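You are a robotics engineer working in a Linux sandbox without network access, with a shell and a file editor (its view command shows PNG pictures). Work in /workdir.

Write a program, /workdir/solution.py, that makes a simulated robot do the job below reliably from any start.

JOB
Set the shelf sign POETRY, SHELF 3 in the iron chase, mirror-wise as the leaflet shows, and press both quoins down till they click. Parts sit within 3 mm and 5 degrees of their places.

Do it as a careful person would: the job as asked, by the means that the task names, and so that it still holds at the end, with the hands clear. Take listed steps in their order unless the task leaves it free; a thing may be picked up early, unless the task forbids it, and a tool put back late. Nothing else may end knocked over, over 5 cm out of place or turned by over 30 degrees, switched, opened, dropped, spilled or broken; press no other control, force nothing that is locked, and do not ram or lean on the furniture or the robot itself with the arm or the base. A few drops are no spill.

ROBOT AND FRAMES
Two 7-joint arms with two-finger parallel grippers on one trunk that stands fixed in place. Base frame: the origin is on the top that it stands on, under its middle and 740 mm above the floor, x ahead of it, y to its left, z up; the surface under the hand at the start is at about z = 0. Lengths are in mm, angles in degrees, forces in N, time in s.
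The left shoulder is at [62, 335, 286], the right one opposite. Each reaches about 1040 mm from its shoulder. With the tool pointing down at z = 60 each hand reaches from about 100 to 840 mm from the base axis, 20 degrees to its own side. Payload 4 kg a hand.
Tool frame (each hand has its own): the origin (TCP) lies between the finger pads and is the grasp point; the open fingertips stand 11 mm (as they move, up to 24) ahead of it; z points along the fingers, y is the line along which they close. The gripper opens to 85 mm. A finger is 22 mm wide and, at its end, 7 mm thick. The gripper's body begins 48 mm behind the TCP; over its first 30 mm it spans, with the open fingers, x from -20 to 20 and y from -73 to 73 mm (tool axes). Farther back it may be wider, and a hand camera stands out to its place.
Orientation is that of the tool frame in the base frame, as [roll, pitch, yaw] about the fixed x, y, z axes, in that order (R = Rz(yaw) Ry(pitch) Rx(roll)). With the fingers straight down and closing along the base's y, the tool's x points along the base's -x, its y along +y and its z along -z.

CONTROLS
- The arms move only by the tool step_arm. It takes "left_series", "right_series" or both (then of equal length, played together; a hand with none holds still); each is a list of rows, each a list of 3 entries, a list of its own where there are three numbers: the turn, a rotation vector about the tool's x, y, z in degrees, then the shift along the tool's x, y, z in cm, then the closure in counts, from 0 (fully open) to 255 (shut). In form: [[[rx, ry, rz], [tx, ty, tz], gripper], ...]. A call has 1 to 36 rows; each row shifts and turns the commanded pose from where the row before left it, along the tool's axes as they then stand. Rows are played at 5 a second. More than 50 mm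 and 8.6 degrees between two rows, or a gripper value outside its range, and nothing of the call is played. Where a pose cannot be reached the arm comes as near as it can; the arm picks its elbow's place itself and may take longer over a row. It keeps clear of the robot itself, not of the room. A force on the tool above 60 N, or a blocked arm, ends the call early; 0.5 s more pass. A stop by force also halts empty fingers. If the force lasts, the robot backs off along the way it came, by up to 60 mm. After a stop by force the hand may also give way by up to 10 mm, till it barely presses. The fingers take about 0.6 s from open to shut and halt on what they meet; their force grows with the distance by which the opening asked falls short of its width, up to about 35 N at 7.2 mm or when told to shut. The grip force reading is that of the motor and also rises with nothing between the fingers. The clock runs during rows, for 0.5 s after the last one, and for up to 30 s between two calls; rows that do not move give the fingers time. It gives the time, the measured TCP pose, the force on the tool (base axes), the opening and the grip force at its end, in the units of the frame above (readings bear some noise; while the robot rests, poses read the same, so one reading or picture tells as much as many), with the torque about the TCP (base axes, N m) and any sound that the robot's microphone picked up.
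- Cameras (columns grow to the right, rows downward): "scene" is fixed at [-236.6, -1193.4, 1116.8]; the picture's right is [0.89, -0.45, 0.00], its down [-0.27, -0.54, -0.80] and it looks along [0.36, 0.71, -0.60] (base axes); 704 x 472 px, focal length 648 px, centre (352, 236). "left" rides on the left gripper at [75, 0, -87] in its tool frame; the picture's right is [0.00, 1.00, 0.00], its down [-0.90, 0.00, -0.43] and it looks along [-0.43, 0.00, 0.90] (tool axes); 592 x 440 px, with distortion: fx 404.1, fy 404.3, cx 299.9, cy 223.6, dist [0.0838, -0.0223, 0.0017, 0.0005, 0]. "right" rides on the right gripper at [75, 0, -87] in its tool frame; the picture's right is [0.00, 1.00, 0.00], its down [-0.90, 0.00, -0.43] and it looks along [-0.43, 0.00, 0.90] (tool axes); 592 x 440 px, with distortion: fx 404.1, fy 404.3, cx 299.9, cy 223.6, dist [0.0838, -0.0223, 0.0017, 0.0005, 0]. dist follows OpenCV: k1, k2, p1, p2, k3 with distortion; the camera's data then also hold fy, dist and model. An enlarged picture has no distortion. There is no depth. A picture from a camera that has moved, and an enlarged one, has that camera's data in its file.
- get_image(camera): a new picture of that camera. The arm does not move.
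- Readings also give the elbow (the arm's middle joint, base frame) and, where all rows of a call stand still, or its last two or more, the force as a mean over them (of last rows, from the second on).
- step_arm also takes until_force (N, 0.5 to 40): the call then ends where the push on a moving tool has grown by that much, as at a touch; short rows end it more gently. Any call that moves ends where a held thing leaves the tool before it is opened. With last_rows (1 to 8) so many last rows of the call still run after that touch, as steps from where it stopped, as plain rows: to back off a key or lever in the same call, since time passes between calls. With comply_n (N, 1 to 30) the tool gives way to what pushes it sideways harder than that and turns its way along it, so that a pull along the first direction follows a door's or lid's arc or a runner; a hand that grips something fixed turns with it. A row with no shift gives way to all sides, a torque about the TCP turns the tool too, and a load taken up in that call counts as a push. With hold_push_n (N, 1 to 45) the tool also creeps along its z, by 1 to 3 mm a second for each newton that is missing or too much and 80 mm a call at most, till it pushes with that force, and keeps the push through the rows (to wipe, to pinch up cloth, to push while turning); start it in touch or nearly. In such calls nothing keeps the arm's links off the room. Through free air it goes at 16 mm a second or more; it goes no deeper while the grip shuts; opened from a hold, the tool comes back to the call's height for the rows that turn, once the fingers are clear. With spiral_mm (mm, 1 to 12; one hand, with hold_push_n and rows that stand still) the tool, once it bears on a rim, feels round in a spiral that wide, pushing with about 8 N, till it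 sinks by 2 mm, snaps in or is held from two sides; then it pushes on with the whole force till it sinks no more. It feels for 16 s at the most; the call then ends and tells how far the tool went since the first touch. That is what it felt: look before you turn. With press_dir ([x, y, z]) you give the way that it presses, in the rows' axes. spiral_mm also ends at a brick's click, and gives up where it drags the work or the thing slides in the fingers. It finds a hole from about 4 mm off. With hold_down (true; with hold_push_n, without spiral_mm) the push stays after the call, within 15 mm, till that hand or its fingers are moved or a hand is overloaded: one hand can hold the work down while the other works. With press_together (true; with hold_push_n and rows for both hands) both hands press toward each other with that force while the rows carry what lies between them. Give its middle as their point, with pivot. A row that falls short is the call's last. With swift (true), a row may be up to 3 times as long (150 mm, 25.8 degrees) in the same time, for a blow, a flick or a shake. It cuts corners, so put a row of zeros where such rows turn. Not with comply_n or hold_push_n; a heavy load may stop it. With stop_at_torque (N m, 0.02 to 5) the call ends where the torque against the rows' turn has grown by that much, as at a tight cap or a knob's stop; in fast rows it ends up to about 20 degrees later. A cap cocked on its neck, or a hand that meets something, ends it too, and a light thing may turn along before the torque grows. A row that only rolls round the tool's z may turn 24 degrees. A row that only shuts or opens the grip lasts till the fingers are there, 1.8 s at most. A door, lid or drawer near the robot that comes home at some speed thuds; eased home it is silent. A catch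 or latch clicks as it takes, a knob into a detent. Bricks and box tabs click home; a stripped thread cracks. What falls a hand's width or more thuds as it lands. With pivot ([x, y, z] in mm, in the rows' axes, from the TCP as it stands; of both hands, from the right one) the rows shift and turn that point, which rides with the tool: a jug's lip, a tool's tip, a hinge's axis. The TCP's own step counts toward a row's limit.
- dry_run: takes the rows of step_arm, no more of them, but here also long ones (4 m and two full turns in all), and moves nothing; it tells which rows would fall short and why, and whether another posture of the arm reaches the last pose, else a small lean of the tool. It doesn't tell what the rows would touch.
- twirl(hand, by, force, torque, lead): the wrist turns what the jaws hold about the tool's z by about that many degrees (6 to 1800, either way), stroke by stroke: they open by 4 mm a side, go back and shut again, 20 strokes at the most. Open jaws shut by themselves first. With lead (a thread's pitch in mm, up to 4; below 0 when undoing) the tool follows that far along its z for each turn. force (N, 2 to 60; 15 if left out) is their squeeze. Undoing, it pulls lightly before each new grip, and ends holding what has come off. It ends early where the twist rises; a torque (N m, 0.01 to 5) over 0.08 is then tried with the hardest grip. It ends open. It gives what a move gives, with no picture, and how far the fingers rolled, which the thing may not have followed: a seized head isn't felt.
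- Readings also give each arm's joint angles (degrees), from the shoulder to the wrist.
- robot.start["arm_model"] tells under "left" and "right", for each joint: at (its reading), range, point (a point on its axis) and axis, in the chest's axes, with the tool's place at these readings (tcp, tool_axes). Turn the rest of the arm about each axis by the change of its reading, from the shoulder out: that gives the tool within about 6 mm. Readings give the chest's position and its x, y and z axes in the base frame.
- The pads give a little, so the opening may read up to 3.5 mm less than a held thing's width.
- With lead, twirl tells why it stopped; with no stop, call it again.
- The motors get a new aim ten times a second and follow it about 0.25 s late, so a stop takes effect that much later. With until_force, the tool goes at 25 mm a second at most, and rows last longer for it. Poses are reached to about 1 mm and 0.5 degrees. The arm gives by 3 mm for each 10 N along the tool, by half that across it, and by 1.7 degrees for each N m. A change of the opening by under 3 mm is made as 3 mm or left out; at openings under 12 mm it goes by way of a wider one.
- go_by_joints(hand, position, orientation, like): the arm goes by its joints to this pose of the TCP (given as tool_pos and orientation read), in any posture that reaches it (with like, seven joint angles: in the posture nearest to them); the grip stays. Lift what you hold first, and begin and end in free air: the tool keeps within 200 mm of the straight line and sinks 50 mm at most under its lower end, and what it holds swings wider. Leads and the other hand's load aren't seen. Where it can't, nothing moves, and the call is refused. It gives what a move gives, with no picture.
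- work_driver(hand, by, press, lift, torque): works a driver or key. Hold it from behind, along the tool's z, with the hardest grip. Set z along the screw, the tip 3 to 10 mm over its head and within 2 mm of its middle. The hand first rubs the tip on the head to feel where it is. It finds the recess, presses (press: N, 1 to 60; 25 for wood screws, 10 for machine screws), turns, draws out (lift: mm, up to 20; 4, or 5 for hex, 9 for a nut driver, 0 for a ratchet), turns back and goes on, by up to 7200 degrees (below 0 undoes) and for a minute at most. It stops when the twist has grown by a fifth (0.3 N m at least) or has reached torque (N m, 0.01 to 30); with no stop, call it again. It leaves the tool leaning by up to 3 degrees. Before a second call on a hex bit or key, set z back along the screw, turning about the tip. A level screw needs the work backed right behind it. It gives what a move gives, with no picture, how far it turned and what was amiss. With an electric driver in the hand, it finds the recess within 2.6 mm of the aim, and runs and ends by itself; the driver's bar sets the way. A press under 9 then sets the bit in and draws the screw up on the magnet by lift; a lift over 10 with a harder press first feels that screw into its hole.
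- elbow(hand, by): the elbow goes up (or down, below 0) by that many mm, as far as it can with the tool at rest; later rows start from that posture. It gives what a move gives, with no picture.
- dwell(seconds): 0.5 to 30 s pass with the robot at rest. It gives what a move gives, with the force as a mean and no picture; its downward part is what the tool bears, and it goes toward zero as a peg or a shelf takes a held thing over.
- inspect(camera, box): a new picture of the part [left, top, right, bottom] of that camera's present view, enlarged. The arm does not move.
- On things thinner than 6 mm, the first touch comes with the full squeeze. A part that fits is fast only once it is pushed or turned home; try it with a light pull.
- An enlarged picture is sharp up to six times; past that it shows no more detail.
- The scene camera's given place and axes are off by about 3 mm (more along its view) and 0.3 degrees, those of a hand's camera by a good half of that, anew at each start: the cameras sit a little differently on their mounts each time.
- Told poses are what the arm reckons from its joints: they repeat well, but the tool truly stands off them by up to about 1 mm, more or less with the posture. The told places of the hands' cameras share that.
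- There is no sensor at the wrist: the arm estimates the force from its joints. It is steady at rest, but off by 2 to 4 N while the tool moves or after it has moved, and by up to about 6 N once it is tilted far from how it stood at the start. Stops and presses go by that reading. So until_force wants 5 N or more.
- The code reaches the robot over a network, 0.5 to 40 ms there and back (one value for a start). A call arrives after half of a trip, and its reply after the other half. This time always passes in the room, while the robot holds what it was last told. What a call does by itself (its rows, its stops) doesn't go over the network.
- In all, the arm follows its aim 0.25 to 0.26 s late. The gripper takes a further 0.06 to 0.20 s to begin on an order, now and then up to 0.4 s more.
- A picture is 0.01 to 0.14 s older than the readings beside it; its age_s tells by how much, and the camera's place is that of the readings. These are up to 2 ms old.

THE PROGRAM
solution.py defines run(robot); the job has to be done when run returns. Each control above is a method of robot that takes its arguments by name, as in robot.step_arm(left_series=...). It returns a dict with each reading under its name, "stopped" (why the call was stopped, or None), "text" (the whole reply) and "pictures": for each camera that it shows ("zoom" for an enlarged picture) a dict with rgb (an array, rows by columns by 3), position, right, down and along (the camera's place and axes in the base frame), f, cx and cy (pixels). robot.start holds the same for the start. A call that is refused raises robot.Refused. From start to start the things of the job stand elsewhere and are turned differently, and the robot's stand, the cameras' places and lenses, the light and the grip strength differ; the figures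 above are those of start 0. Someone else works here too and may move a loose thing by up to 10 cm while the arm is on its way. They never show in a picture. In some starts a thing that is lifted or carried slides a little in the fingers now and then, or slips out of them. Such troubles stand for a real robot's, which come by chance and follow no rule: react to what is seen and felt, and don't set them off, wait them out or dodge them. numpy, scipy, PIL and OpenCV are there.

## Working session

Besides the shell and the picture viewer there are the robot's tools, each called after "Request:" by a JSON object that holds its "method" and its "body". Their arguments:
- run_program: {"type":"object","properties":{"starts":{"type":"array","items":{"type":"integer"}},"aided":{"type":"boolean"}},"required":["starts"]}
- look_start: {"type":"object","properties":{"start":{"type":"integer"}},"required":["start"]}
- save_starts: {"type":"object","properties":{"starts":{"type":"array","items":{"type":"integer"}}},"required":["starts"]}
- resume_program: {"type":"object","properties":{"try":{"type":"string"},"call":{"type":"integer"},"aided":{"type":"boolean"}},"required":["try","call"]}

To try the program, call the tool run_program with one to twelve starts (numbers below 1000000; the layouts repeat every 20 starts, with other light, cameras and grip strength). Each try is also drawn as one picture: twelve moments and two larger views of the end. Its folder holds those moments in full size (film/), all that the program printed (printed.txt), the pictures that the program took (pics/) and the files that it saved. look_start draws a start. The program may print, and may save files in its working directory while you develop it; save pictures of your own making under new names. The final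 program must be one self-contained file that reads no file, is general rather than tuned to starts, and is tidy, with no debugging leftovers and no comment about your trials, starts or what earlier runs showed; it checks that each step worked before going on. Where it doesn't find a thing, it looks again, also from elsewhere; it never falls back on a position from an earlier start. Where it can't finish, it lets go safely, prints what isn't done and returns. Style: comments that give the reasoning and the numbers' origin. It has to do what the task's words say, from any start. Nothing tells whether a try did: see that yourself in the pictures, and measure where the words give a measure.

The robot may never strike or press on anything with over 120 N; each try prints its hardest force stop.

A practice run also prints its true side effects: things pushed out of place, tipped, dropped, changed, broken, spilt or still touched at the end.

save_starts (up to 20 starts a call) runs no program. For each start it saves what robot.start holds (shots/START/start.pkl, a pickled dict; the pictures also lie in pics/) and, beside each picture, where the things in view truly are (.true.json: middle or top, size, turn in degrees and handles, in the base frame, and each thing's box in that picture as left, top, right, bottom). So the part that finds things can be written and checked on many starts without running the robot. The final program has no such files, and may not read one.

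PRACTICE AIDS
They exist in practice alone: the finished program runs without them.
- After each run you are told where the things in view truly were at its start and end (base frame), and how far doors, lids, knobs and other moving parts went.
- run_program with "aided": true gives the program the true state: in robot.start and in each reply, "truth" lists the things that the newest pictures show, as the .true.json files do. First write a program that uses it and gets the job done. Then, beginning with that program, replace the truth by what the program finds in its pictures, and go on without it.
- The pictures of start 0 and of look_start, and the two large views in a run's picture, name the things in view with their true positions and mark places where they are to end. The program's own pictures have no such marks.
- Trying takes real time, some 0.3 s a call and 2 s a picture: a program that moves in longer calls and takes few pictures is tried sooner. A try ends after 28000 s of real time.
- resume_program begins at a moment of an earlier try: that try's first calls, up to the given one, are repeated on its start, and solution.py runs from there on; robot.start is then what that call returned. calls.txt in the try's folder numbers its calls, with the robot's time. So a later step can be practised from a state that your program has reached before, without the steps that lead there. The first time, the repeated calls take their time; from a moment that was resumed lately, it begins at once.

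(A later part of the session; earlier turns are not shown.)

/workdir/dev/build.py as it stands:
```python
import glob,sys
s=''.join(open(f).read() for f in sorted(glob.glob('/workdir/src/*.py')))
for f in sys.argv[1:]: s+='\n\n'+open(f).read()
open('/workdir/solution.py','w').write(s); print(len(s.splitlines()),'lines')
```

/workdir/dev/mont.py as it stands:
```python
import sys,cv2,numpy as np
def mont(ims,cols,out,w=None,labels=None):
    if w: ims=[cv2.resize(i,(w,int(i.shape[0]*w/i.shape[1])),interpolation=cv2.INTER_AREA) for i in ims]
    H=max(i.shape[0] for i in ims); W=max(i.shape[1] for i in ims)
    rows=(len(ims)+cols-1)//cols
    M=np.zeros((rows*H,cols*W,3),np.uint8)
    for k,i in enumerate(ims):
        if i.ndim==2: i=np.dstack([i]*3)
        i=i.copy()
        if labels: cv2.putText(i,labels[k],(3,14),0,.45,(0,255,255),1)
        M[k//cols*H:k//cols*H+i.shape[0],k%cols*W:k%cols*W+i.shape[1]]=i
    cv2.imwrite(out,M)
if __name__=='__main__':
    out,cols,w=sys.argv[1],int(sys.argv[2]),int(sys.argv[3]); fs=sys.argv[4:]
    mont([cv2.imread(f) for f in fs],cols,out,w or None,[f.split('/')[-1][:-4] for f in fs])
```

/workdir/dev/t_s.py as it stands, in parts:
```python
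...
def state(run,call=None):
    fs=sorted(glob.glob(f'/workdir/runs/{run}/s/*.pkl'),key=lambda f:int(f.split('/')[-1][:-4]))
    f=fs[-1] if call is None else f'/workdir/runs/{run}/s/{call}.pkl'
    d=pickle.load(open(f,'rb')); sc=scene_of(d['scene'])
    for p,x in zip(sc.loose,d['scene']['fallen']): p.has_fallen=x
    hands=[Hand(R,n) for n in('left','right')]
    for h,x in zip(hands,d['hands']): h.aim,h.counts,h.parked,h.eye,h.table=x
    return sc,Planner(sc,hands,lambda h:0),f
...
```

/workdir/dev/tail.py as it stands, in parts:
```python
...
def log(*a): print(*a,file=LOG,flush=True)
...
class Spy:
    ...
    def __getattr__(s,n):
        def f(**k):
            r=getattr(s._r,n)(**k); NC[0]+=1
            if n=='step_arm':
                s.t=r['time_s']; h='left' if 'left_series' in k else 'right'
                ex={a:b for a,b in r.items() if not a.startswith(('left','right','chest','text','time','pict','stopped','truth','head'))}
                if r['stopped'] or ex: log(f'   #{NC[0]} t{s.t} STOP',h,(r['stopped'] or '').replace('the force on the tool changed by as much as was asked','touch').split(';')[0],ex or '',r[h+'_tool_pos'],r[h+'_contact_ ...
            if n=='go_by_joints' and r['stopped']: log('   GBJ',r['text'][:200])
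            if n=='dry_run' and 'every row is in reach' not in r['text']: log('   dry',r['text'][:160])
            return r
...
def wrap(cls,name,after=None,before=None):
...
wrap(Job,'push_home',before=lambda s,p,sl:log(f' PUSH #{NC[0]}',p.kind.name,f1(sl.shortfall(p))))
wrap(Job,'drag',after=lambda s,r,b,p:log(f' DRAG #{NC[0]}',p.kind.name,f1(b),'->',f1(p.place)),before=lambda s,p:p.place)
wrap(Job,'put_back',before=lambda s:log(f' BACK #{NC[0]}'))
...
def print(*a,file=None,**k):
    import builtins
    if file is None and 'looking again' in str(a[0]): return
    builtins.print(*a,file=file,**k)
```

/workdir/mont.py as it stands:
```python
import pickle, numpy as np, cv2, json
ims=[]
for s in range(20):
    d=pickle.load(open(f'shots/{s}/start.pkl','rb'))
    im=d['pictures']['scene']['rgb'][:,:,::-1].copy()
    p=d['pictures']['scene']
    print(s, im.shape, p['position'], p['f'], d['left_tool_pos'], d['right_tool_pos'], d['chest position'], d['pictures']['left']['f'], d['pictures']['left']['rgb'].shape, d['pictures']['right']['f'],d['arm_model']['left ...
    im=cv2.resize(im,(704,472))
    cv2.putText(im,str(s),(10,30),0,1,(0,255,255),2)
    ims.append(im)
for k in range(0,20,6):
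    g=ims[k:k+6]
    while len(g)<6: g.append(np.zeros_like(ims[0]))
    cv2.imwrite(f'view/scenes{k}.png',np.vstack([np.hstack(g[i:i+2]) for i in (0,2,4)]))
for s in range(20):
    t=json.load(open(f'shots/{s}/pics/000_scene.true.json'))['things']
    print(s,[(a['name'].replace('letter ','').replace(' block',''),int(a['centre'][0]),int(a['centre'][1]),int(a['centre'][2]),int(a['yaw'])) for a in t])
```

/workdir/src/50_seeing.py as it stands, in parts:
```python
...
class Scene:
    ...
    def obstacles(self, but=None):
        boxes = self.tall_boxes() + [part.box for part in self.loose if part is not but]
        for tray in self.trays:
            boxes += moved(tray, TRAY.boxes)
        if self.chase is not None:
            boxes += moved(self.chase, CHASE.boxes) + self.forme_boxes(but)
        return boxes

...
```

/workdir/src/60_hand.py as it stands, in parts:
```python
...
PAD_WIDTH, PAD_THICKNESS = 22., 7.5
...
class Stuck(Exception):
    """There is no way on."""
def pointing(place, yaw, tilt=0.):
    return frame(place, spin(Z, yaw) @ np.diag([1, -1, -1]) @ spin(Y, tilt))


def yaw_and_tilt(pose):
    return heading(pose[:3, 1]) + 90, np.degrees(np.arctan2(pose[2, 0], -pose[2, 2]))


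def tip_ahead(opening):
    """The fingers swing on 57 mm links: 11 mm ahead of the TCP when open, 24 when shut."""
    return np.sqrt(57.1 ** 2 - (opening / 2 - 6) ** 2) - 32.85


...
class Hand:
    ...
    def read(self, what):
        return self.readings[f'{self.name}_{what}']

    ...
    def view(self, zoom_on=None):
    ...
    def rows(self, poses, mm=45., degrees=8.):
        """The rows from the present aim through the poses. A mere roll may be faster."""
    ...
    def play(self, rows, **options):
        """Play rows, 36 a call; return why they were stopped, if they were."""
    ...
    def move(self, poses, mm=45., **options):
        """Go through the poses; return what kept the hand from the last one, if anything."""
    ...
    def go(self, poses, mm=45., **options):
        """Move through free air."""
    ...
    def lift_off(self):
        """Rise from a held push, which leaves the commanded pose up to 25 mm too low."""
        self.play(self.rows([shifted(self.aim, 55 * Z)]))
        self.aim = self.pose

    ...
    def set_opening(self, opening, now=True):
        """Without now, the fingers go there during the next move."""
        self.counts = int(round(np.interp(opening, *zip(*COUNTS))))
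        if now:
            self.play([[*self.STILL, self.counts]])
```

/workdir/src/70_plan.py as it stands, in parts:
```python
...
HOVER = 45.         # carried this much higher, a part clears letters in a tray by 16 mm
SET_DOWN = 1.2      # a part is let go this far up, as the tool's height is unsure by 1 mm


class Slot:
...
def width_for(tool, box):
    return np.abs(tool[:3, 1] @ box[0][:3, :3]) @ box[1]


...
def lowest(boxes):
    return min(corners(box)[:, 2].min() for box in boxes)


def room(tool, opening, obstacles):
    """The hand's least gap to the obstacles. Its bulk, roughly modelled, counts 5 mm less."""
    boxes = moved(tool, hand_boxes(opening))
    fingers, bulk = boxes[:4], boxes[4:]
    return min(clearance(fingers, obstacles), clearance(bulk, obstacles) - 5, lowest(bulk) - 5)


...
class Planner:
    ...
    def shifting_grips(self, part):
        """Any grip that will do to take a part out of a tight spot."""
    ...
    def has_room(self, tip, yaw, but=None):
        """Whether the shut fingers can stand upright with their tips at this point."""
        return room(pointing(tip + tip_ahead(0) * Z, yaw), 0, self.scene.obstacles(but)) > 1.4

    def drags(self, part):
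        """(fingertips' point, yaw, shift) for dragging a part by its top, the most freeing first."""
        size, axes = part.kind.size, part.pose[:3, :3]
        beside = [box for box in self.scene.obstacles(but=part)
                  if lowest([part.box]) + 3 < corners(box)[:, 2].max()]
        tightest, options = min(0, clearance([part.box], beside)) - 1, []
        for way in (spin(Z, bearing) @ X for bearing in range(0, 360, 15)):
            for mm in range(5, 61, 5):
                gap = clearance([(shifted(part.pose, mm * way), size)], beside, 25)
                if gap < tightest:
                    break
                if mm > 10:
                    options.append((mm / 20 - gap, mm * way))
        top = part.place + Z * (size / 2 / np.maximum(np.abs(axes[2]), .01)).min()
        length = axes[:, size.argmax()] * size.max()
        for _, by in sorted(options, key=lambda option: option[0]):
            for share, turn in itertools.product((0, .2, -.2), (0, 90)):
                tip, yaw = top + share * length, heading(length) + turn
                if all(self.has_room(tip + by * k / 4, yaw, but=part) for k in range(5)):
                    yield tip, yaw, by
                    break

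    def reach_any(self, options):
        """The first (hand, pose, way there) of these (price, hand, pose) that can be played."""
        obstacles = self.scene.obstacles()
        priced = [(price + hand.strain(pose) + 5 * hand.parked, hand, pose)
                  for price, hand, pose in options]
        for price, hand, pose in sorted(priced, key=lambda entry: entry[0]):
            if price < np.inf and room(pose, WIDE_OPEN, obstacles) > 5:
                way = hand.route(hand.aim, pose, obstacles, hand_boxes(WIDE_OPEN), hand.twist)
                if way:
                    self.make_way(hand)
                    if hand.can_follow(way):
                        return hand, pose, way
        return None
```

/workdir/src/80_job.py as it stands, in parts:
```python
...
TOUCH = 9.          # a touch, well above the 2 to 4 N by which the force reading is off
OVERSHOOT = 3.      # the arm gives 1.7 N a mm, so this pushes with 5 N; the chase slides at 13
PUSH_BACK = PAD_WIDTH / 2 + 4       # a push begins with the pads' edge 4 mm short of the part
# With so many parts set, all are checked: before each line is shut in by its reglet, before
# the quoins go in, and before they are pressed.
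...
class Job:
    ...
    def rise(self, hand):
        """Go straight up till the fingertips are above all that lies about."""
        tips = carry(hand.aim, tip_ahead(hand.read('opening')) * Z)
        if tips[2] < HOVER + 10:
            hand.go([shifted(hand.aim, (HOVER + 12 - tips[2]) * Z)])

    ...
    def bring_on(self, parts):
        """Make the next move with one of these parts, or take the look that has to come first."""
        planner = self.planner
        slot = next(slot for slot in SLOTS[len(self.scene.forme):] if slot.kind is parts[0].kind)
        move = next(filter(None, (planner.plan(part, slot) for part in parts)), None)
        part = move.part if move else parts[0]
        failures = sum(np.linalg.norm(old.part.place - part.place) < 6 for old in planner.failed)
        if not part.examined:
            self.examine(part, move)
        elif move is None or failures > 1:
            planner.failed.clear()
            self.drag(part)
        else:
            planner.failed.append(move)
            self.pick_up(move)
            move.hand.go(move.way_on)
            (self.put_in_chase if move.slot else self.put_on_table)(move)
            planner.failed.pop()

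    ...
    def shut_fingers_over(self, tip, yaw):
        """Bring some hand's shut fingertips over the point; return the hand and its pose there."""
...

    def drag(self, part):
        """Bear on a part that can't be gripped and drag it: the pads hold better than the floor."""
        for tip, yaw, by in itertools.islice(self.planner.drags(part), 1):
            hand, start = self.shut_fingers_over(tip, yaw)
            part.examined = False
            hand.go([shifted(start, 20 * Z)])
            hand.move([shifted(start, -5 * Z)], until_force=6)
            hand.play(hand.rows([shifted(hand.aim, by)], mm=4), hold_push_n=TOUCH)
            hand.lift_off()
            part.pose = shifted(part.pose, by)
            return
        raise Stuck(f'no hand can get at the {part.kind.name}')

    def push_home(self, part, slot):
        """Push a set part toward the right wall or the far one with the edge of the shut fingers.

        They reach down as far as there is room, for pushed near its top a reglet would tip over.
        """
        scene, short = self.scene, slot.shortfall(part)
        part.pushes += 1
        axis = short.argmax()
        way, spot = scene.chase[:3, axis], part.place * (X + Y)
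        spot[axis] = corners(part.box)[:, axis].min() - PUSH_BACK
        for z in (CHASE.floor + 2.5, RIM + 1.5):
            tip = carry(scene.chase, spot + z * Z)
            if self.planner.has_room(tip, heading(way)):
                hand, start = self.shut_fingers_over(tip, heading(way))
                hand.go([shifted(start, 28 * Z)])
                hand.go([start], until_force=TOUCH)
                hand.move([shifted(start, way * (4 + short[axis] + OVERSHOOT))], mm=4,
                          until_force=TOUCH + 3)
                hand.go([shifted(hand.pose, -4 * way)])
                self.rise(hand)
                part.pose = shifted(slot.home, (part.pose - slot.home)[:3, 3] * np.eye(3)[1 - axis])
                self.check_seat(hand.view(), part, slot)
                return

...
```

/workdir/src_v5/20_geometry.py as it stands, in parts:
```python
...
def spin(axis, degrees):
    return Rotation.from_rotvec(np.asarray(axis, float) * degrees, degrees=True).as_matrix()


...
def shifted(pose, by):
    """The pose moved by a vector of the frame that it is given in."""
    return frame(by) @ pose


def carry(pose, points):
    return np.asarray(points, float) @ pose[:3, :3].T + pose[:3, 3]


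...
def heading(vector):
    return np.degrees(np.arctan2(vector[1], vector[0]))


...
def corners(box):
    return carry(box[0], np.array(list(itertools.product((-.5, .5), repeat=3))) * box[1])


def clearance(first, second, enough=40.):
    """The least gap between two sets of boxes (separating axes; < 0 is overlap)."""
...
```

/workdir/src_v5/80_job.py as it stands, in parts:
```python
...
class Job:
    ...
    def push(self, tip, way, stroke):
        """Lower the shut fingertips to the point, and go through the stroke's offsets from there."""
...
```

```bash
cd /workdir && head -50 runs/029_start53/log.txt | cut -c1-220
```

```text
== 7 quad call 0 t 331.4 real 219
   #4 t336.8 STOP left stopped in row 1 (left hand): touch  [379.4, 116.6, 39.8] [-1.8, -1.8, 3.4] 0.0
 DRAG #6 quad (379.7 116.9 10.0) -> (351.4 88.6 10.0)
 exam v0 quad (351.4 88.6 10.0)h-112.7up(0.3 0.9 -0.0) -> [] gone []
 HUNT #7 v1-5 quad (351.4 88.6 0.0) -> (379.4 117.4 10.0)h58.3up(0.3 0.9 -0.0) 0.87(0.0 0.0)1.3
   #28 t376.4 STOP right stopped in row 1 (right hand): touch  [379.2, 117.2, 39.8] [0.7, -1.0, 2.5] 0.0
 DRAG #30 quad (379.4 117.4 10.0) -> (351.1 89.1 10.0)
 exam v5 quad (351.1 89.1 10.0)h58.3up(0.3 0.9 -0.0) -> [] gone []
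 HUNT #32 v6-10 quad (351.1 89.1 0.0) -> (379.3 117.9 10.0)h-79.4up(0.3 0.9 0.0) 0.86(0.0 0.0)0.7
   #51 t402.3 STOP right stopped in row 1 (right hand): touch  [379.1, 118.0, 39.9] [0.7, 0.7, -0.6] 0.0
 DRAG #53 quad (379.3 117.9 10.0) -> (351.0 89.6 10.0)
 exam v10 quad (351.0 89.6 10.0)h-79.4up(0.3 0.9 0.0) -> [] gone []
 HUNT #55 v11-15 quad (351.0 89.6 0.0) -> (379.2 117.9 10.0)h41.0up(0.4 0.9 0.0) 0.86(0.0 0.0)0.2
   #74 t428.3 STOP right stopped in row 1 (right hand): touch  [379.2, 118.4, 39.9] [0.6, -0.6, 1.7] 0.0
 DRAG #76 quad (379.2 117.9 10.0) -> (350.9 89.6 10.0)
 exam v15 quad (350.9 89.6 10.0)h41.0up(0.4 0.9 0.0) -> [] gone []
 HUNT #78 v16-20 quad (350.9 89.6 0.0) -> (378.6 117.8 10.0)h-75.9up(0.4 0.9 0.0) 0.87(0.0 0.0)0.5
   #97 t454.1 STOP right stopped in row 1 (right hand): touch  [378.6, 118.0, 39.7] [0.6, -0.5, 1.9] 0.0
 DRAG #99 quad (378.6 117.8 10.0) -> (350.4 89.6 10.0)
 exam v20 quad (350.4 89.6 10.0)h-75.9up(0.4 0.9 0.0) -> [] gone []
 HUNT #101 v21-25 quad (350.4 89.6 0.0) -> (378.5 117.6 10.0)h-15.0up(0.4 0.9 0.0) 0.87(0.0 0.0)0.2
   #120 t480.0 STOP right stopped in row 1 (right hand): touch  [378.6, 117.6, 39.8] [1.0, -0.8, 0.8] 0.0
 DRAG #122 quad (378.5 117.6 10.0) -> (350.3 89.4 10.0)
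 exam v25 quad (350.3 89.4 10.0)h-15.0up(0.4 0.9 0.0) -> [] gone []
 HUNT #124 v26-30 quad (350.3 89.4 0.0) -> (378.5 117.2 10.0)h34.9up(0.4 0.9 0.0) 0.86(0.0 0.0)0.7
   #143 t505.5 STOP right stopped in row 1 (right hand): touch  [377.8, 116.3, 39.7] [1.4, -2.1, 0.5] 0.0
 DRAG #145 quad (378.5 117.2 10.0) -> (350.2 88.9 10.0)
 exam v30 quad (350.2 88.9 10.0)h34.9up(0.4 0.9 0.0) -> [] gone []
 HUNT #147 v31-35 quad (350.2 88.9 0.0) -> (378.4 117.6 10.0)h-149.5up(0.4 0.9 -0.0) 0.87(0.0 0.0)0.2
   #166 t531.0 STOP right stopped in row 1 (right hand): touch  [378.3, 117.8, 39.8] [0.8, -1.2, 1.0] 0.0
 DRAG #168 quad (378.4 117.6 10.0) -> (350.2 89.4 10.0)
 exam v35 quad (350.2 89.4 10.0)h-149.5up(0.4 0.9 -0.0) -> [] gone []
 HUNT #170 v36-40 quad (350.2 89.4 0.0) -> (378.4 117.7 10.0)h-99.9up(0.4 0.9 -0.0) 0.85(0.0 0.0)0.4
   #189 t556.6 STOP right stopped in row 1 (right hand): touch  [377.4, 117.4, 39.8] [0.3, -1.1, 0.2] 0.0
 DRAG #191 quad (378.4 117.7 10.0) -> (350.1 89.4 10.0)
 exam v40 quad (350.1 89.4 10.0)h-99.9up(0.4 0.9 -0.0) -> [] gone []
 HUNT #193 v41-45 quad (350.1 89.4 0.0) -> (378.1 117.2 10.0)h51.4up(0.4 0.9 -0.0) 0.87(0.0 0.0)0.4
   #212 t583.0 STOP right stopped in row 1 (right hand): touch  [377.7, 116.5, 39.8] [-0.7, -0.3, 1.5] 0.0
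 DRAG #214 quad (378.1 117.2 10.0) -> (353.3 92.4 10.0)
 exam v45 quad (353.3 92.4 10.0)h51.4up(0.4 0.9 -0.0) -> [] gone []
 HUNT #215 v46-50 quad (353.3 92.4 0.0) -> (377.9 117.6 10.0)h-93.4up(0.4 0.9 -0.0) 0.86(0.0 0.0)0.8
   #234 t608.1 STOP right stopped in row 1 (right hand): touch  [377.3, 117.3, 39.8] [0.0, -1.2, 2.8] 0.0
 DRAG #236 quad (377.9 117.6 10.0) -> (353.1 92.8 10.0)
 exam v50 quad (353.1 92.8 10.0)h-93.4up(0.4 0.9 -0.0) -> [] gone []
 HUNT #237 v51-55 quad (353.1 92.8 0.0) -> (377.6 117.7 10.0)h149.1up(0.4 0.9 0.0) 0.87(0.0 0.0)0.7
   #256 t633.0 STOP right stopped in row 1 (right hand): touch  [377.0, 117.2, 39.7] [0.2, -1.5, 0.8] 0.0
 DRAG #258 quad (377.6 117.7 10.0) -> (352.8 93.0 10.0)
 exam v55 quad (352.8 93.0 10.0)h149.1up(0.4 0.9 0.0) -> [] gone []
 HUNT #259 v56-60 quad (352.8 93.0 0.0) -> (377.6 117.8 10.0)h169.9up(0.4 0.9 -0.0) 0.86(0.0 0.0)0.2
   #278 t658.1 STOP right stopped in row 1 (right hand): touch  [377.5, 117.4, 39.7] [-0.3, -1.9, 0.6] 0.0
```

View /workdir/runs/029_start53/film.png

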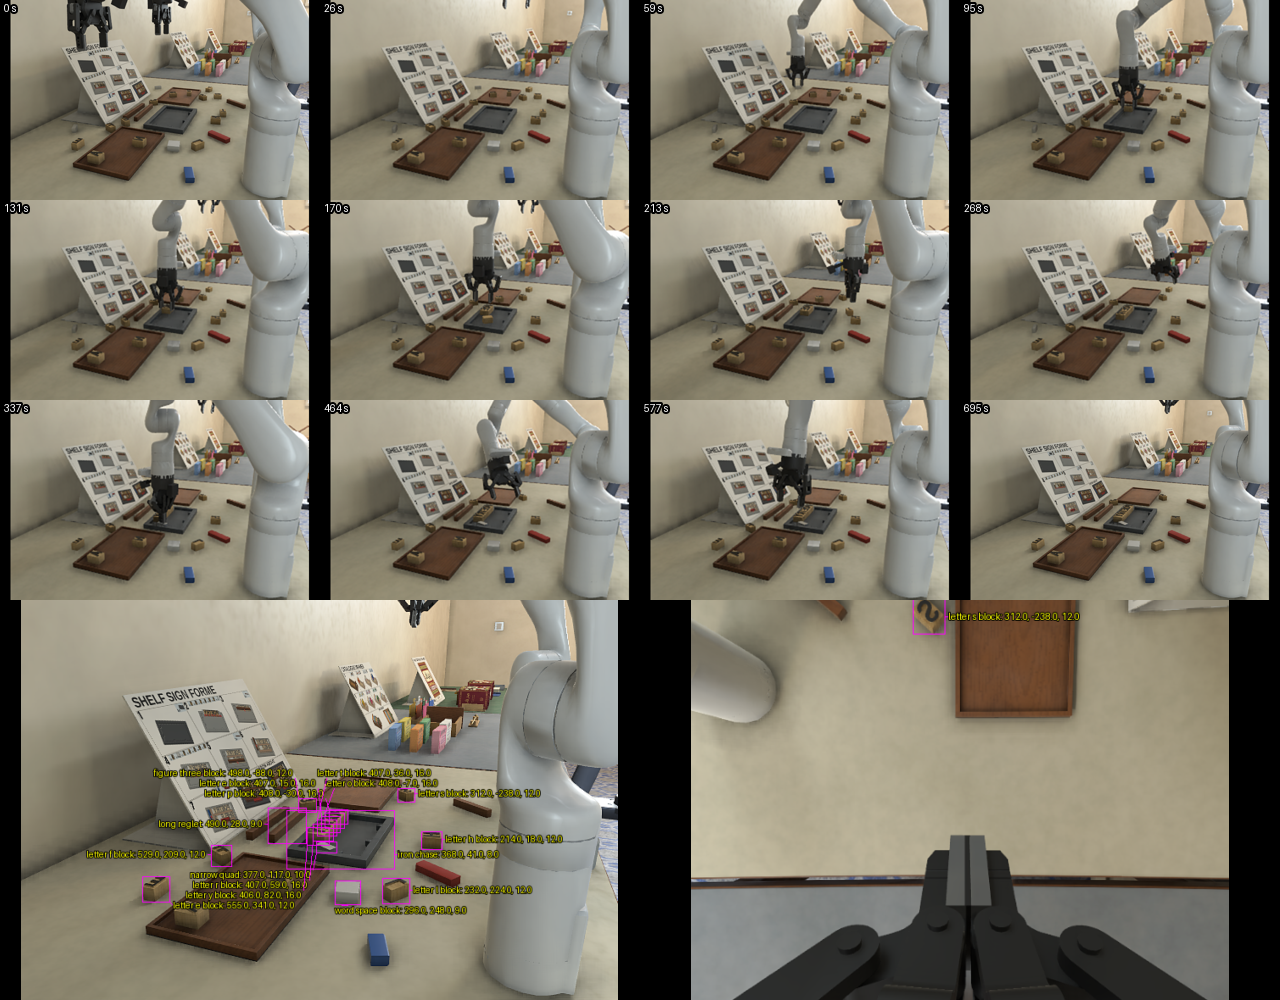

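```bash
cd /workdir && sed -n 258,268p runs/029_start53/calls.txt | cut -c1-700; ls runs/029_start53; cat dev/exp_tip.py
```

```text
258 331.4 s inspect
259 332.9 s dry_run
260 334.4 s step_arm
261 335.1 s step_arm
262 336.8 s step_arm
263 339.5 s step_arm
264 340.4 s step_arm
265 340.5 s dry_run
266 340.7 s dry_run
267 342.2 s step_arm
268 342.2 s inspect
calls.txt
film
film.png
log.txt
pics
printed.txt
s
solution.py
v

def run(robot):
    job=Job(robot); sc=job.scene
    for name in ('long reglet','short reglet'):
        slot=next(s for s in SLOTS if s.kind.name==name)
        try:
            part=job.find(KINDS[name])[0]
            job.examine(part); part=job.find(KINDS[name])[0]
            real=part.kind; fake=Kind(name,'brown',real.size[[0,2,1]])
            part.kind=fake; part.pose=part.pose@frame(axes=spin(X,90))
            for k in range(2):
                m=job.planner.plan(part,slot); job.pick_up(m); job.carry_over(m); job.put_on_table(m); part=sc.loose[-1]; log('NOW',pp(part.pose))
            part.kind=real; part.pose=part.pose@frame(axes=spin(X,90))
            for k in range(6):
                if not part.examined:
                    job.examine(part); part=[p for p in sc.loose if p.kind is real][-1]
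                log('CASE',pp(part.pose))
                if part.is_upright: break
                m=job.planner.plan(part,slot); job.pick_up(m); job.carry_over(m); job.put_on_table(m); part=sc.loose[-1]
        except Mishap as e: log('skip',e)
```

```bash
cd /workdir && cat > dev/exp_drag.py <<'E'

def run(robot):
    job=Job(robot); sc=job.scene
    part=[p for p in sc.loose if p.has_fallen][0]
    tip,yaw,by=next(job.planner.drags(part))
    log('by',by,'yaw',yaw)
    hand,start=job.shut_fingers_over(tip,yaw)
    hand.go([shifted(start, 20 * Z)])
    hand.move([shifted(start, -5 * Z)], until_force=6)
    log(hand.read('tool_pos'),hand.read('contact_force'))
    for k in range(4):
        hand.play(hand.rows([shifted(hand.aim, by/8)], mm=2), hold_push_n=TOUCH)
        log(hand.read('tool_pos'),hand.read('contact_force'),hand.read('torque'),hand.readings['text'][:150].replace('\n','|'))
    hand.view()
    hand.lift_off()
    log(hand.read('tool_pos'))
    hand.set_opening(85)
    hand.view()
E
python3 dev/build.py dev/tail.py dev/exp_drag.py
```

```text
2235 lines
```

Request:
{"method": "resume_program", "body": {"try": "028_start53", "call": 258}}

```text
start 53: the program ran to its end; ended at 342 s after 12 calls; force stops 0; side effects: none; picture: runs/030_start53/film.png
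truly, at the start (base frame, mm): iron chase middle [368.0, 42.0, 8.0], turned -89.0 degrees; narrow quad middle [641.0, 251.0, 9.0], turned -152.0 degrees; letter p block middle [385.0, -266.0, 18.0], turned 14.0 degrees; letter o block middle [251.0, -282.0, 12.0], turned -75.0 degrees; letter e block middle [507.0, 148.0, 12.0], turned -127.0 degrees; letter t block middle [199.0, -64.0, 12.0], turned 12.0 degrees; letter r block middle [450.0, -214.0, 18.0], turned -60.0 degrees; letter y block middle [311.0, -390.0, 12.0], turned 164.0 degrees; narrow quad middle [576.0, -341.0, 9.0], turned 127.0 degrees; long reglet middle [490.0, 28.0, 9.0], turned -88.0 degrees; letter s block middle [312.0, -238.0, 12.0], turned -132.0 degrees; letter h block middle [214.0, 18.0, 12.0], turned -80.0 degrees; letter e block middle [555.0, 341.0, 12.0], turned -178.0 degrees; letter l block middle [232.0, 224.0, 12.0], turned -34.0 degrees; letter f block middle [529.0, 209.0, 12.0], turned -118.0 degrees; word space block middle [296.0, 248.0, 9.0], turned -168.0 degrees
truly, at the end (base frame, mm): iron chase middle [368.0, 41.0, 8.0], turned -89.0 degrees; narrow quad middle [379.0, 117.0, 10.0], turned -17.0 degrees; letter p block middle [408.0, -30.0, 16.0], turned -89.0 degrees; letter o block middle [408.0, -7.0, 16.0], turned -89.0 degrees; letter e block middle [407.0, 15.0, 16.0], turned -89.0 degrees; letter t block middle [407.0, 36.0, 16.0], turned -89.0 degrees; letter r block middle [407.0, 59.0, 16.0], turned -89.0 degrees; letter y block middle [407.0, 82.0, 16.0], turned -90.0 degrees; narrow quad middle [408.0, -47.0, 13.0], turned -89.0 degrees; long reglet middle [490.0, 28.0, 9.0], turned -88.0 degrees; letter s block middle [312.0, -238.0, 12.0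], turned -132.0 degrees; letter h block middle [214.0, 18.0, 12.0], turned -80.0 degrees; letter e block middle [555.0, 341.0, 12.0], turned -178.0 degrees; letter l block middle [232.0, 224.0, 12.0], turned -34.0 degrees; letter f block middle [529.0, 209.0, 12.0], turned -118.0 degrees; word space block middle [296.0, 248.0, 9.0], turned -168.0 degrees
```

```bash
cd /workdir && cat runs/030_start53/log.txt | cut -c1-320; cat dev/vv.py
```

```text
by [-28.3 -28.3   0. ] yaw 159.70738419644064
   #4 t335.5 STOP left stopped in row 1 (left hand): touch  [379.9, 116.3, 39.8] [-1.7, 0.5, 1.4] 0.0
[379.9, 116.3, 39.8] [-1.7, 0.5, 1.4]
[379.1, 114.9, 39.9] [2.9, 2.9, 9.5] [0.29, -0.11, -0.03] time_s: 336.6|left_tool_pos: [379.1, 114.9, 39.9]|left_orientation: [-179.6, -0.2, -20.4]|left_contact_force: [2.9, 2.9, 9.5]|left_torque: [0.29, -0.1
[376.0, 110.5, 40.5] [1.2, -0.7, 7.2] [0.36, -0.38, -0.07] time_s: 337.7|left_tool_pos: [376.0, 110.5, 40.5]|left_orientation: [-179.7, -0.3, -20.4]|left_contact_force: [1.2, -0.7, 7.2]|left_torque: [0.36, -0.
[371.6, 104.6, 39.5] [1.4, -4.1, 7.2] [0.26, -0.2, -0.06] time_s: 338.8|left_tool_pos: [371.6, 104.6, 39.5]|left_orientation: [180.0, -0.4, -20.5]|left_contact_force: [1.4, -4.1, 7.2]|left_torque: [0.26, -0.2
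[367.3, 100.4, 37.1] [-0.7, -4.2, 3.1] [0.18, -0.4, 0.03] time_s: 339.9|left_tool_pos: [367.3, 100.4, 37.1]|left_orientation: [179.9, -0.4, -20.5]|left_contact_force: [-0.7, -4.2, 3.1]|left_torque: [0.18, -0.
[364.8, 103.2, 90.2]
import sys; sys.path.insert(0,'/workdir/dev')
from lib import *
def scene_of(q):
    sc=Scene(); sc.chase,sc.leaflet,sc.trays=q['chase'],q['leaflet'],q['trays']
    for n,P,e in q['loose']: sc.loose.append(Part(KINDS.get(n,LUMP),P)); sc.loose[-1].examined=e
    sc.forme=[Part(KINDS[n],P) for n,P in q['forme']]; return sc
def load(run,n):
    run=sorted(glob.glob(f'/workdir/runs/{run}*'))[0]
    d=pickle.load(open(f'{run}/v/{n}.pkl','rb')); c=d['pic']; c['rgb']=cv2.imdecode(c['rgb'],1)
    v=View(c,d['eye'],d['blockers']); v.rgb=c['rgb']; v.tool=d['tool']; v.table=d['table']
    return v,scene_of(d['scene'])
def overlay(v,sc,k=1,extra=()):
    im=cv2.resize(np.ascontiguousarray(v.rgb[:,:,::-1]),None,fx=k,fy=k,interpolation=cv2.INTER_CUBIC)
    if sc.chase is not None:
        draw(v.rgb,v,CHASE.outline,sc.chase,k,sc.forme_boxes(),im)
        for p in sc.forme: draw(v.rgb,v,p.kind.outline,sc.chase@p.pose,k,sc.forme_boxes(but=p),im,(255,255,0))
    for p in sc.loose+list(extra): draw(v.rgb,v,p.kind.outline,p.pose,k,(),im,(255,0,255))
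    return im
COL={'red':(0,0,255),'blue':(255,0,0),'brown':(20,70,140),'grey':(160,160,160),'wood':(0,220,255),'table':(0,80,0)}
def chartim(ch):
    im=cv2.remap(np.ascontiguousarray(ch.view.rgb[:,:,::-1]),ch.view.project(ch.points).astype(np.float32),None,cv2.INTER_LINEAR); im[~ch.valid]//=3
    m=np.zeros_like(im)
    for k,c in COL.items(): m[ch.masks[k]&ch.valid]=c
    return np.hstack([im,m])[::-1].copy()
if __name__=='__main__':
    # vv.py run [plain] n n n
    a=sys.argv[2:]; plain=a[0]=='p'; a=a[plain:]
    ims=[]
    for n in a:
        v,sc=load(sys.argv[1],n); ims.append(np.ascontiguousarray(v.rgb[:,:,::-1]) if plain else overlay(v,sc))
    mont(ims,min(3,len(ims)) if len(ims)!=4 else 2,'/workdir/view/a.png',labels=a)
```

```bash
cd /workdir && python3 dev/vv.py 028_start53 52 53 && cat dev/t_s.py dev/lib.py | head -70
```

```text
import sys; sys.path.insert(0,'/workdir/dev')
from vv import *
class R:
    start={f'{h}_{k}':v for h in('left','right') for k,v in (('tool_pos',[0,0,0]),('orientation',[0,0,0]),('joint angles',[0]*7))}
    class Refused(Exception): pass
    @staticmethod
    def dry_run(**k): return {'text':'every row is in reach'}
def state(run,call=None):
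    fs=sorted(glob.glob(f'/workdir/runs/{run}/s/*.pkl'),key=lambda f:int(f.split('/')[-1][:-4]))
    f=fs[-1] if call is None else f'/workdir/runs/{run}/s/{call}.pkl'
    d=pickle.load(open(f,'rb')); sc=scene_of(d['scene'])
    for p,x in zip(sc.loose,d['scene']['fallen']): p.has_fallen=x
    hands=[Hand(R,n) for n in('left','right')]
    for h,x in zip(hands,d['hands']): h.aim,h.counts,h.parked,h.eye,h.table=x
    return sc,Planner(sc,hands,lambda h:0),f
if __name__=='__main__':
  for run in sys.argv[1:]:
    sc,pl,f=state(run); p=[p for p in sc.loose if p.has_fallen][0]; obs=sc.obstacles(but=p); slot=SLOTS[len(sc.forme)]
    t=time.time(); print(f,p.kind.name,p.place,'picks',[len(list(pl.picks(p,pl.shifting_grips(p),obs,g))) for g in(3,1)],'spots',len(pl.free_spots(p,obs)),time.time()-t)
    t=time.time(); m=pl.plan(p,slot); print(m and (m.hand.name,m.pick[:3,3],yaw_and_tilt(m.pick),m.put[:3,3]),time.time()-t)
    if hasattr(pl,'drags'): t=time.time(); print(list(itertools.islice(pl.drags(p),2)),time.time()-t)
import glob,pickle,json,sys,time
for f in sorted(glob.glob('/workdir/src/*.py')): exec(compile(open(f).read(),f,'exec'))
np.set_printoptions(suppress=True,precision=2,linewidth=200)
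from mont import mont
def undist(c):
    if 'dist' not in c: return c
    K=np.array([[c['f'],0,c['cx']-.5],[0,c['fy'],c['cy']-.5],[0,0,1]]); K2=K.copy(); K2[1,1]=c['f']
    d=dict(c); d['rgb']=cv2.undistort(np.ascontiguousarray(c['rgb']),K,np.array(c['dist']),None,K2); del d['dist']; return d
def tool(r,h): return frame(r[h+'_tool_pos'],Rotation.from_euler('xyz',r[h+'_orientation'],degrees=True).as_matrix())
def draw(rgb,view,outline,pose,k=1,blockers=(),im=None,col=(0,255,0)):
    if im is None: im=cv2.resize(np.ascontiguousarray(rgb[:,:,::-1]),None,fx=k,fy=k,interpolation=cv2.INTER_CUBIC)
    p,n,i=outline.shown(view,pose,blockers)
    for u in view.project(p): cv2.circle(im,tuple(np.rint(((u+.5)*k-.5)*16).astype(int)),10,col,-1,cv2.LINE_AA,4)
    return im
def pad_outline_dev():
    yi,yo,zt,zb,x=44.3,49.6,7.8,-26.3,11
    E=[]
    for s in(1,-1):
        q=[(x,s*yi,zb),(x,s*yi,zt-2),(x,s*yo,zt-2),(x,s*yo,zb)]
        E+=[(q[0],q[1],X,X,False),(q[2],q[3],X,X,False)]+[(q[3],q[0],X,X,False)]*3+[((x,s*yi,zt),(x,s*yo,zt),X,X,False)]*2
    return Outline(E,1.)
def calib(pic,T):
    c=dict(undist(pic))
    for k in('right','down','along'): c[k]=np.array(c[k])@T[:3,:3]
    P,s=max((fit([View(c,(75,0,-86.8))],pad_outline_dev(),frame(z*Z),[(False,a,5) for a in(X,Y,Z)],rounds=5) for z in(-4,0,4)),key=lambda r:r[1])
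    return np.array([75,0,-86.8])-P[:3,3],s
def truth(n):
    T={}
    for f in glob.glob(f'/workdir/shots/{n%20}/pics/*.true.json'):
        for t in json.load(open(f))['things']: T[(t['name'],tuple(t['centre']))]=t
    return list(T.values())
def kname(n):
    if n.startswith('letter'): return n.split()[1].upper()
    return {'narrow quad':'quad','word space block':'word space','figure three block':'3'}.get(n,n)
NEED=sorted(list('POETRYSHELF3AN')+['quad','quad','word space','long reglet','long reglet','short reglet','red quoin','blue quoin'])
def compare(sc,s,quiet=False):
    import collections
    got=collections.Counter(p.kind.name for p in sc.loose); need=collections.Counter(NEED); msg=[]; E=[]
    for t in truth(s):
        n=kname(t['name'])
        if n=='iron chase':
            msg.append('chase %s %.1f'%((sc.chase[:2,3]-t['centre'][:2]).round(1),wrapped(heading(sc.chase[:3,0])-t['yaw'])) if sc.chase is not None else 'NO CHASE'); continue
        c=[p for p in sc.loose if p.kind.name==n and np.linalg.norm(p.place[:2]-t['centre'][:2])<12]
        if not c: msg.append(f'MISS {n} {t["centre"]}'); continue
        p=c[0]; e=p.place-t['centre']; a=min(angle_between(p.pose,frame(axes=spin(Z,t['yaw'])@q)) for q in p.kind.alike); E.append((np.linalg.norm(e[:2]),min(a,abs(180-a),abs(90-a))))
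        if np.linalg.norm(e)>3 or a>5: msg.append(f'{n} {e.round(1)} {a:.0f}')
    print(s,'missing',dict(need-got),'extra',[(p.kind.name,p.place[:2].round().tolist()) for p in sc.loose if p.kind.name in (got-need)],'trays',len(sc.trays),'leaf',None if sc.leaflet is None else (sc.leaflet[:2,3].round().tolist(),float(round(heading(sc.leaflet[:3,0]),1))),'err',np.mean(E,0),np.max(E,0),msg)
```

View /workdir/view/a.png

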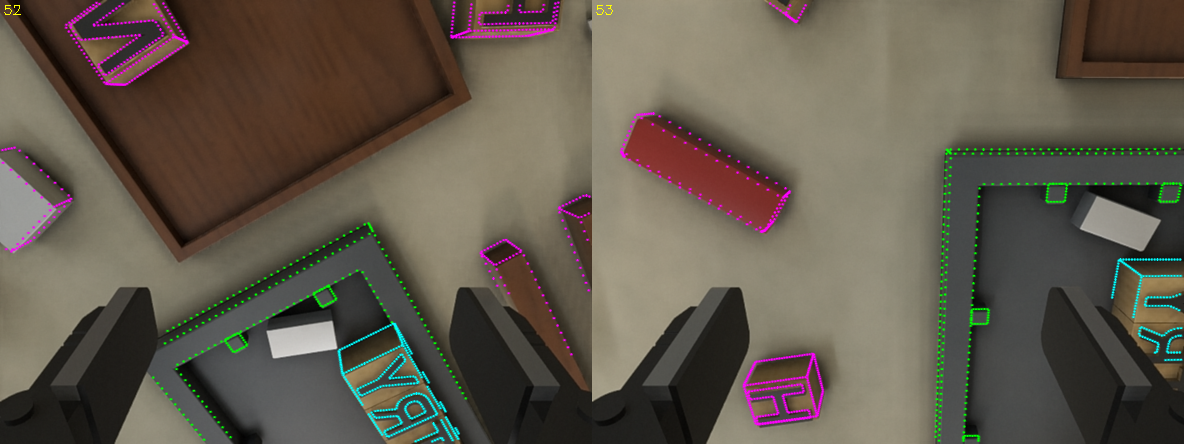

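```bash
cd /workdir && cat > /tmp/t.py <<'E'
import sys; sys.path.insert(0,'/workdir/dev')
from t_s import *
sc,pl,f=state('028_start53',258); p=[p for p in sc.loose if p.has_fallen][0]; obs=sc.obstacles(but=p)
print(np.linalg.inv(sc.chase)@p.pose)
R=[]
for price,pick,aim in pl.shifting_grips(p):
    w=width_for(pick,p.box)
    R.append((room(pick,w+9,obs),room(pick,w+6,obs),w,price,*yaw_and_tilt(pick),*(pick[:3,3]-p.place)))
for r in sorted(R,reverse=True)[:8]: print(np.array(r))
E
python3 /tmp/t.py
```

```text
[[  0.    -0.35  -0.94 -75.03]
 [ -0.    -0.94   0.35  11.34]
 [ -1.     0.    -0.    10.  ]
 [  0.     0.     0.     1.  ]]
[ -0.62  -0.97  34.    17.08 249.71  30.     2.57   6.96  22.07]
[ -0.62  -0.97  34.    17.08  69.71 -30.     2.57   6.96  22.07]
[-0.69 -0.81 34.   23.2  69.71 30.   -1.13 -3.05 22.07]
[ -0.69  -0.81  34.    23.2  249.71 -30.    -1.13  -3.05  22.07]
[-0.96 -0.43 34.    3.2  69.71  0.    0.    0.   24.18]
[ -0.96  -0.43  34.     3.2  249.71   0.     0.     0.    24.18]
[ -1.03  -0.6   34.    12.9   69.71 -15.     0.64   1.72  23.39]
[ -1.03  -1.15  34.    12.08  69.71 -15.     0.64   1.72  21.74]
```

```bash
cd /workdir && python3 - <<'E'
import re
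p='src/70_plan.py'; s=open(p).read()
a=s.index('    def drags(self, part):'); b=s.index('    def reach_any')
s=s[:a]+'''    def shove(self, part):
        """(fingertips' start, yaw, stroke) of the push that best frees a part, or None."""
        bottom = lowest([part.box])
        beside = [box for box in self.scene.obstacles(but=part)
                  if corners(box)[:, 2].max() > bottom + 3]
        # It may brush along things, as it turns and gives way when it does.
        tightest, options = min(0, clearance([part.box], beside)) - 3, []
        for way in (spin(Z, bearing) @ X for bearing in range(0, 360, 15)):
            for mm in range(5, 61, 5):
                gap = clearance([(shifted(part.pose, mm * way), part.kind.size)], beside, 25)
                if gap < tightest:
                    break
                if mm > 10:
                    options.append((mm / 20 - gap, mm, way))
        for _, mm, way in sorted(options, key=lambda option: option[0]):
            rear = part.place * (X + Y) + way * ((corners(part.box) - part.place) @ way).min()
            for z, aside, turn in itertools.product((bottom + 2.5, part.top - 4), (0, -6, 6),
                                                    (0, 90)):
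                tip = rear - PUSH_BACK * way + aside * np.cross(Z, way) + z * Z
                yaw, stroke = heading(way) + turn, way * (mm + 4)
                if all(self.has_room(tip + stroke * k / 4, yaw, but=part if k else None)
                       for k in range(5)):
                    return tip, yaw, stroke
        return None

'''+s[b:]
s=s.replace('''SET_DOWN = 1.2      # a part is let go this far up, as the tool's height is unsure by 1 mm
''','''SET_DOWN = 1.2      # a part is let go this far up, as the tool's height is unsure by 1 mm
PUSH_BACK = PAD_WIDTH / 2 + 4       # a push begins with the pads' edge 4 mm short of the part
''')
open(p,'w').write(s)
p='src/80_job.py'; s=open(p).read()
s=s.replace('''PUSH_BACK = PAD_WIDTH / 2 + 4       # a push begins with the pads' edge 4 mm short of the part
''','')
a=s.index('    def drag(self, part):'); b=s.index('    def push_home')
s=s[:a]+'''    def push(self, tip, yaw, stroke):
        """Lower the shut fingertips to the point, make the stroke and rise; return the hand."""
        hand, start = self.shut_fingers_over(tip, yaw)
        hand.go([shifted(start, 28 * Z)])
        hand.go([start], until_force=TOUCH)
        hand.move([shifted(start, stroke)], mm=4, until_force=TOUCH + 3)
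        hand.go([shifted(hand.pose, -4 * stroke / np.linalg.norm(stroke))])
        self.rise(hand)
        return hand

    def shove(self, part):
        """Push a part that can't be gripped into the open."""
        found = self.planner.shove(part)
        if found is None:
            raise Stuck(f'no hand can get at the {part.kind.name}')
        part.examined = False
        self.push(*found)
        part.pose = shifted(part.pose, found[2])

'''+s[b:]
a=s.index('''                hand, start = self.shut_fingers_over(tip, heading(way))'''); b=s.index('''                part.pose = shifted(slot.home''')
s=s[:a]+'''                hand = self.push(tip, heading(way), way * (4 + short[axis] + OVERSHOOT))
'''+s[b:]
s=s.replace('self.drag(part)','self.shove(part)')
open(p,'w').write(s)
p='dev/tail.py'; s=open(p).read()
s=s.replace("wrap(Job,'drag'","wrap(Job,'shove'")
open(p,'w').write(s)
p='dev/t_s.py'; s=open(p).read()
s=s.replace("if hasattr(pl,'drags'): t=time.time(); print(list(itertools.islice(pl.drags(p),2)),time.time()-t)","t=time.time(); print(pl.shove(p),time.time()-t)")
open(p,'w').write(s)
E
python3 dev/t_s.py 028_start53 028_start54 028_start58; python3 dev/build.py dev/tail.py
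```

```text
/workdir/runs/028_start53/s/258.pkl quad [379.65 116.93  10.  ] picks [0, 0] spots 124 1.634840488433838
None 1.6036734580993652
(array([345.76, 110.93,   6.5 ]), np.float64(0.0), array([19.,  0.,  0.])) 0.2607078552246094
/workdir/runs/028_start54/s/629.pkl long reglet [342.52  90.45  31.18] picks [36, 96] spots 154 2.0293660163879395
('left', array([342.52,  90.45,  53.21]), (np.float64(269.1281767074137), np.float64(0.0)), array([159.93, -89.68,  30.23])) 0.08242201805114746
(array([318.02,  -0.98,  38.96]), np.float64(75.0), array([ 4.92, 18.35,  0.  ])) 0.016782522201538086
/workdir/runs/028_start58/s/235.pkl long reglet [453.59 -46.29   8.5 ] picks [107, 312] spots 122 2.1744751930236816
('left', array([448.08, -77.81,  28.74]), (np.float64(260.0967694422264), np.float64(0.0)), array([ 228.91, -240.73,   29.94])) 0.13015270233154297
(array([ 453.59, -140.71,    2.5 ]), np.float64(89.99999999999999), array([ 0., 29.,  0.])) 0.36961913108825684
2218 lines
```

```bash
cd /workdir && python3 - <<'E'
p='src/70_plan.py'; s=open(p).read()
s=s.replace('''            for z, aside, turn in itertools.product((bottom + 2.5, part.top - 4), (0, -6, 6),
                                                    (0, 90)):''','''            for aside, z, turn in itertools.product((0, -5, 5, -10, 10),
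                                                    (bottom + 2.5, part.top - 4), (0, 90)):''')
open(p,'w').write(s)
E
python3 dev/t_s.py 028_start53
```

```text
/workdir/runs/028_start53/s/258.pkl quad [379.65 116.93  10.  ] picks [0, 0] spots 124 1.8583252429962158
None 1.8154690265655518
(array([345.47, 115.74,  12.  ]), np.float64(-15.000000000000002), array([18.35, -4.92,  0.  ])) 0.3618345260620117
```

```bash
cd /workdir && cat > /tmp/t.py <<'E'
import sys; sys.path.insert(0,'/workdir/dev')
from t_s import *
sc,pl,f=state('028_start53',258); p=[p for p in sc.loose if p.has_fallen][0]; obs=sc.obstacles(but=p)
print([(q.kind.name,q.place) for q in sc.forme[-2:]])
for z in (6.5,12):
  print('z',z)
  for y in range(30,52,3):
    print(y,np.array([max(room(pointing(carry(sc.chase,(x,y,z))+tip_ahead(0)*Z,heading(sc.chase[:3,0])+t),0,sc.obstacles()) for t in (0,-20,90,70)) for x in range(-85,-58,3)]).round(1))
E
python3 /tmp/t.py
```

```text
[('R', array([-17.21,  38.51,  15.5 ])), ('Y', array([-40.17,  38.48,  15.5 ]))]
z 6.5
30 [-6.5 -4.1 -5.8 -7.4 -6.4 -5.3 -4.3 -3.5 -4.1]
33 [-4.5 -4.7 -4.7 -4.6 -3.6 -3.5 -3.5 -3.5 -3.5]
36 [-6.5 -4.2 -3.7 -3.5 -3.5 -3.2 -2.2 -3.  -3.5]
39 [-5.7 -3.5 -2.5 -2.5 -1.6 -0.4 -0.5 -1.1 -2.2]
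42 [-3.  -2.5 -2.5 -0.8  0.7  0.8  1.3  0.1 -2.2]
45 [-2.5 -2.5 -0.5 -0.4 -0.4 -0.4 -0.4 -1.7 -2.5]
48 [-2.5 -2.5 -2.5 -2.5 -2.5 -2.5 -2.5 -2.5 -2.5]
51 [-2.9 -2.9 -2.9 -2.9 -2.9 -2.9 -2.9 -2.9 -2.9]
z 12
30 [-3.  -3.  -4.  -4.  -4.  -4.  -4.  -3.3 -4. ]
33 [-3.  -3.  -4.  -4.  -3.6 -2.5 -1.5 -1.1 -2.7]
36 [-3.  -3.  -3.  -1.7 -0.7  0.3  1.3 -0.9 -2.2]
39 [-3.  -3.  -2.2 -1.   1.3  2.   1.9  0.8 -2.2]
42 [-3.  -1.9 -0.5  0.8  2.   2.   2.   0.8 -2.2]
45 [-1.4 -0.  -0.  -0.   2.   2.   2.   0.8 -2.2]
48 [-1.4  0.1  0.1  0.1  0.1  0.1  0.1  0.1 -2.2]
51 [-2.9 -2.9 -2.9 -2.9 -2.9 -2.9 -2.9 -2.9 -2.9]
```

```bash
cd /workdir && python3 - <<'E'
p='src/70_plan.py'; s=open(p).read()
a=s.index('    def shove(self, part):'); b=s.index('    def reach_any')
s=s[:a]+'''    def shove(self, part):
        """(fingertips' start, yaw, stroke) of the push that best frees a part, or None."""
        bottom = lowest([part.box])
        beside = [box for box in self.scene.obstacles(but=part)
                  if corners(box)[:, 2].max() > bottom + 3]
        # It may brush along things, as it turns and gives way when it does.
        tightest, options = min(0, clearance([part.box], beside)) - 3, []
        for way in (spin(Z, bearing) @ X for bearing in range(0, 360, 15)):
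            gaps = (clearance([(shifted(part.pose, mm * way), part.kind.size)], beside, 25)
                    for mm in range(5, 61, 5))
            gaps = list(itertools.takewhile(lambda gap: gap > tightest, gaps))
            if len(gaps) > 2:
                best = 2 + np.argmax(gaps[2:])
                options.append((gaps[best], way, 5 * best + 5))
        for _, way, mm in sorted(options, key=lambda option: -option[0]):
            rear = part.place * (X + Y) + way * ((corners(part.box) - part.place) @ way).min()
            for aside, z, turn in itertools.product(
                    sorted(range(-15, 16, 3), key=abs), (bottom + 2.5, part.top - 4),
                    (0, 90, 15, -15, 75, -75)):
                tip = rear - PUSH_BACK * way + aside * np.cross(Z, way) + z * Z
                yaw, stroke = heading(way) + turn, way * (mm + 4)
                if all(self.has_room(tip + stroke * k / 4, yaw, but=part if k else None)
                       for k in range(5)):
                    return tip, yaw, stroke
        return None

'''+s[b:]
open(p,'w').write(s)
E
python3 dev/t_s.py 028_start53; python3 dev/build.py dev/tail.py
```

```text
/workdir/runs/028_start53/s/258.pkl quad [379.65 116.93  10.  ] picks [0, 0] spots 124 1.7047967910766602
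None 1.7131662368774414
(array([345.73, 116.71,  12.  ]), np.float64(-15.000000000000002), array([18.35, -4.92,  0.  ])) 0.46888136863708496
2219 lines
```

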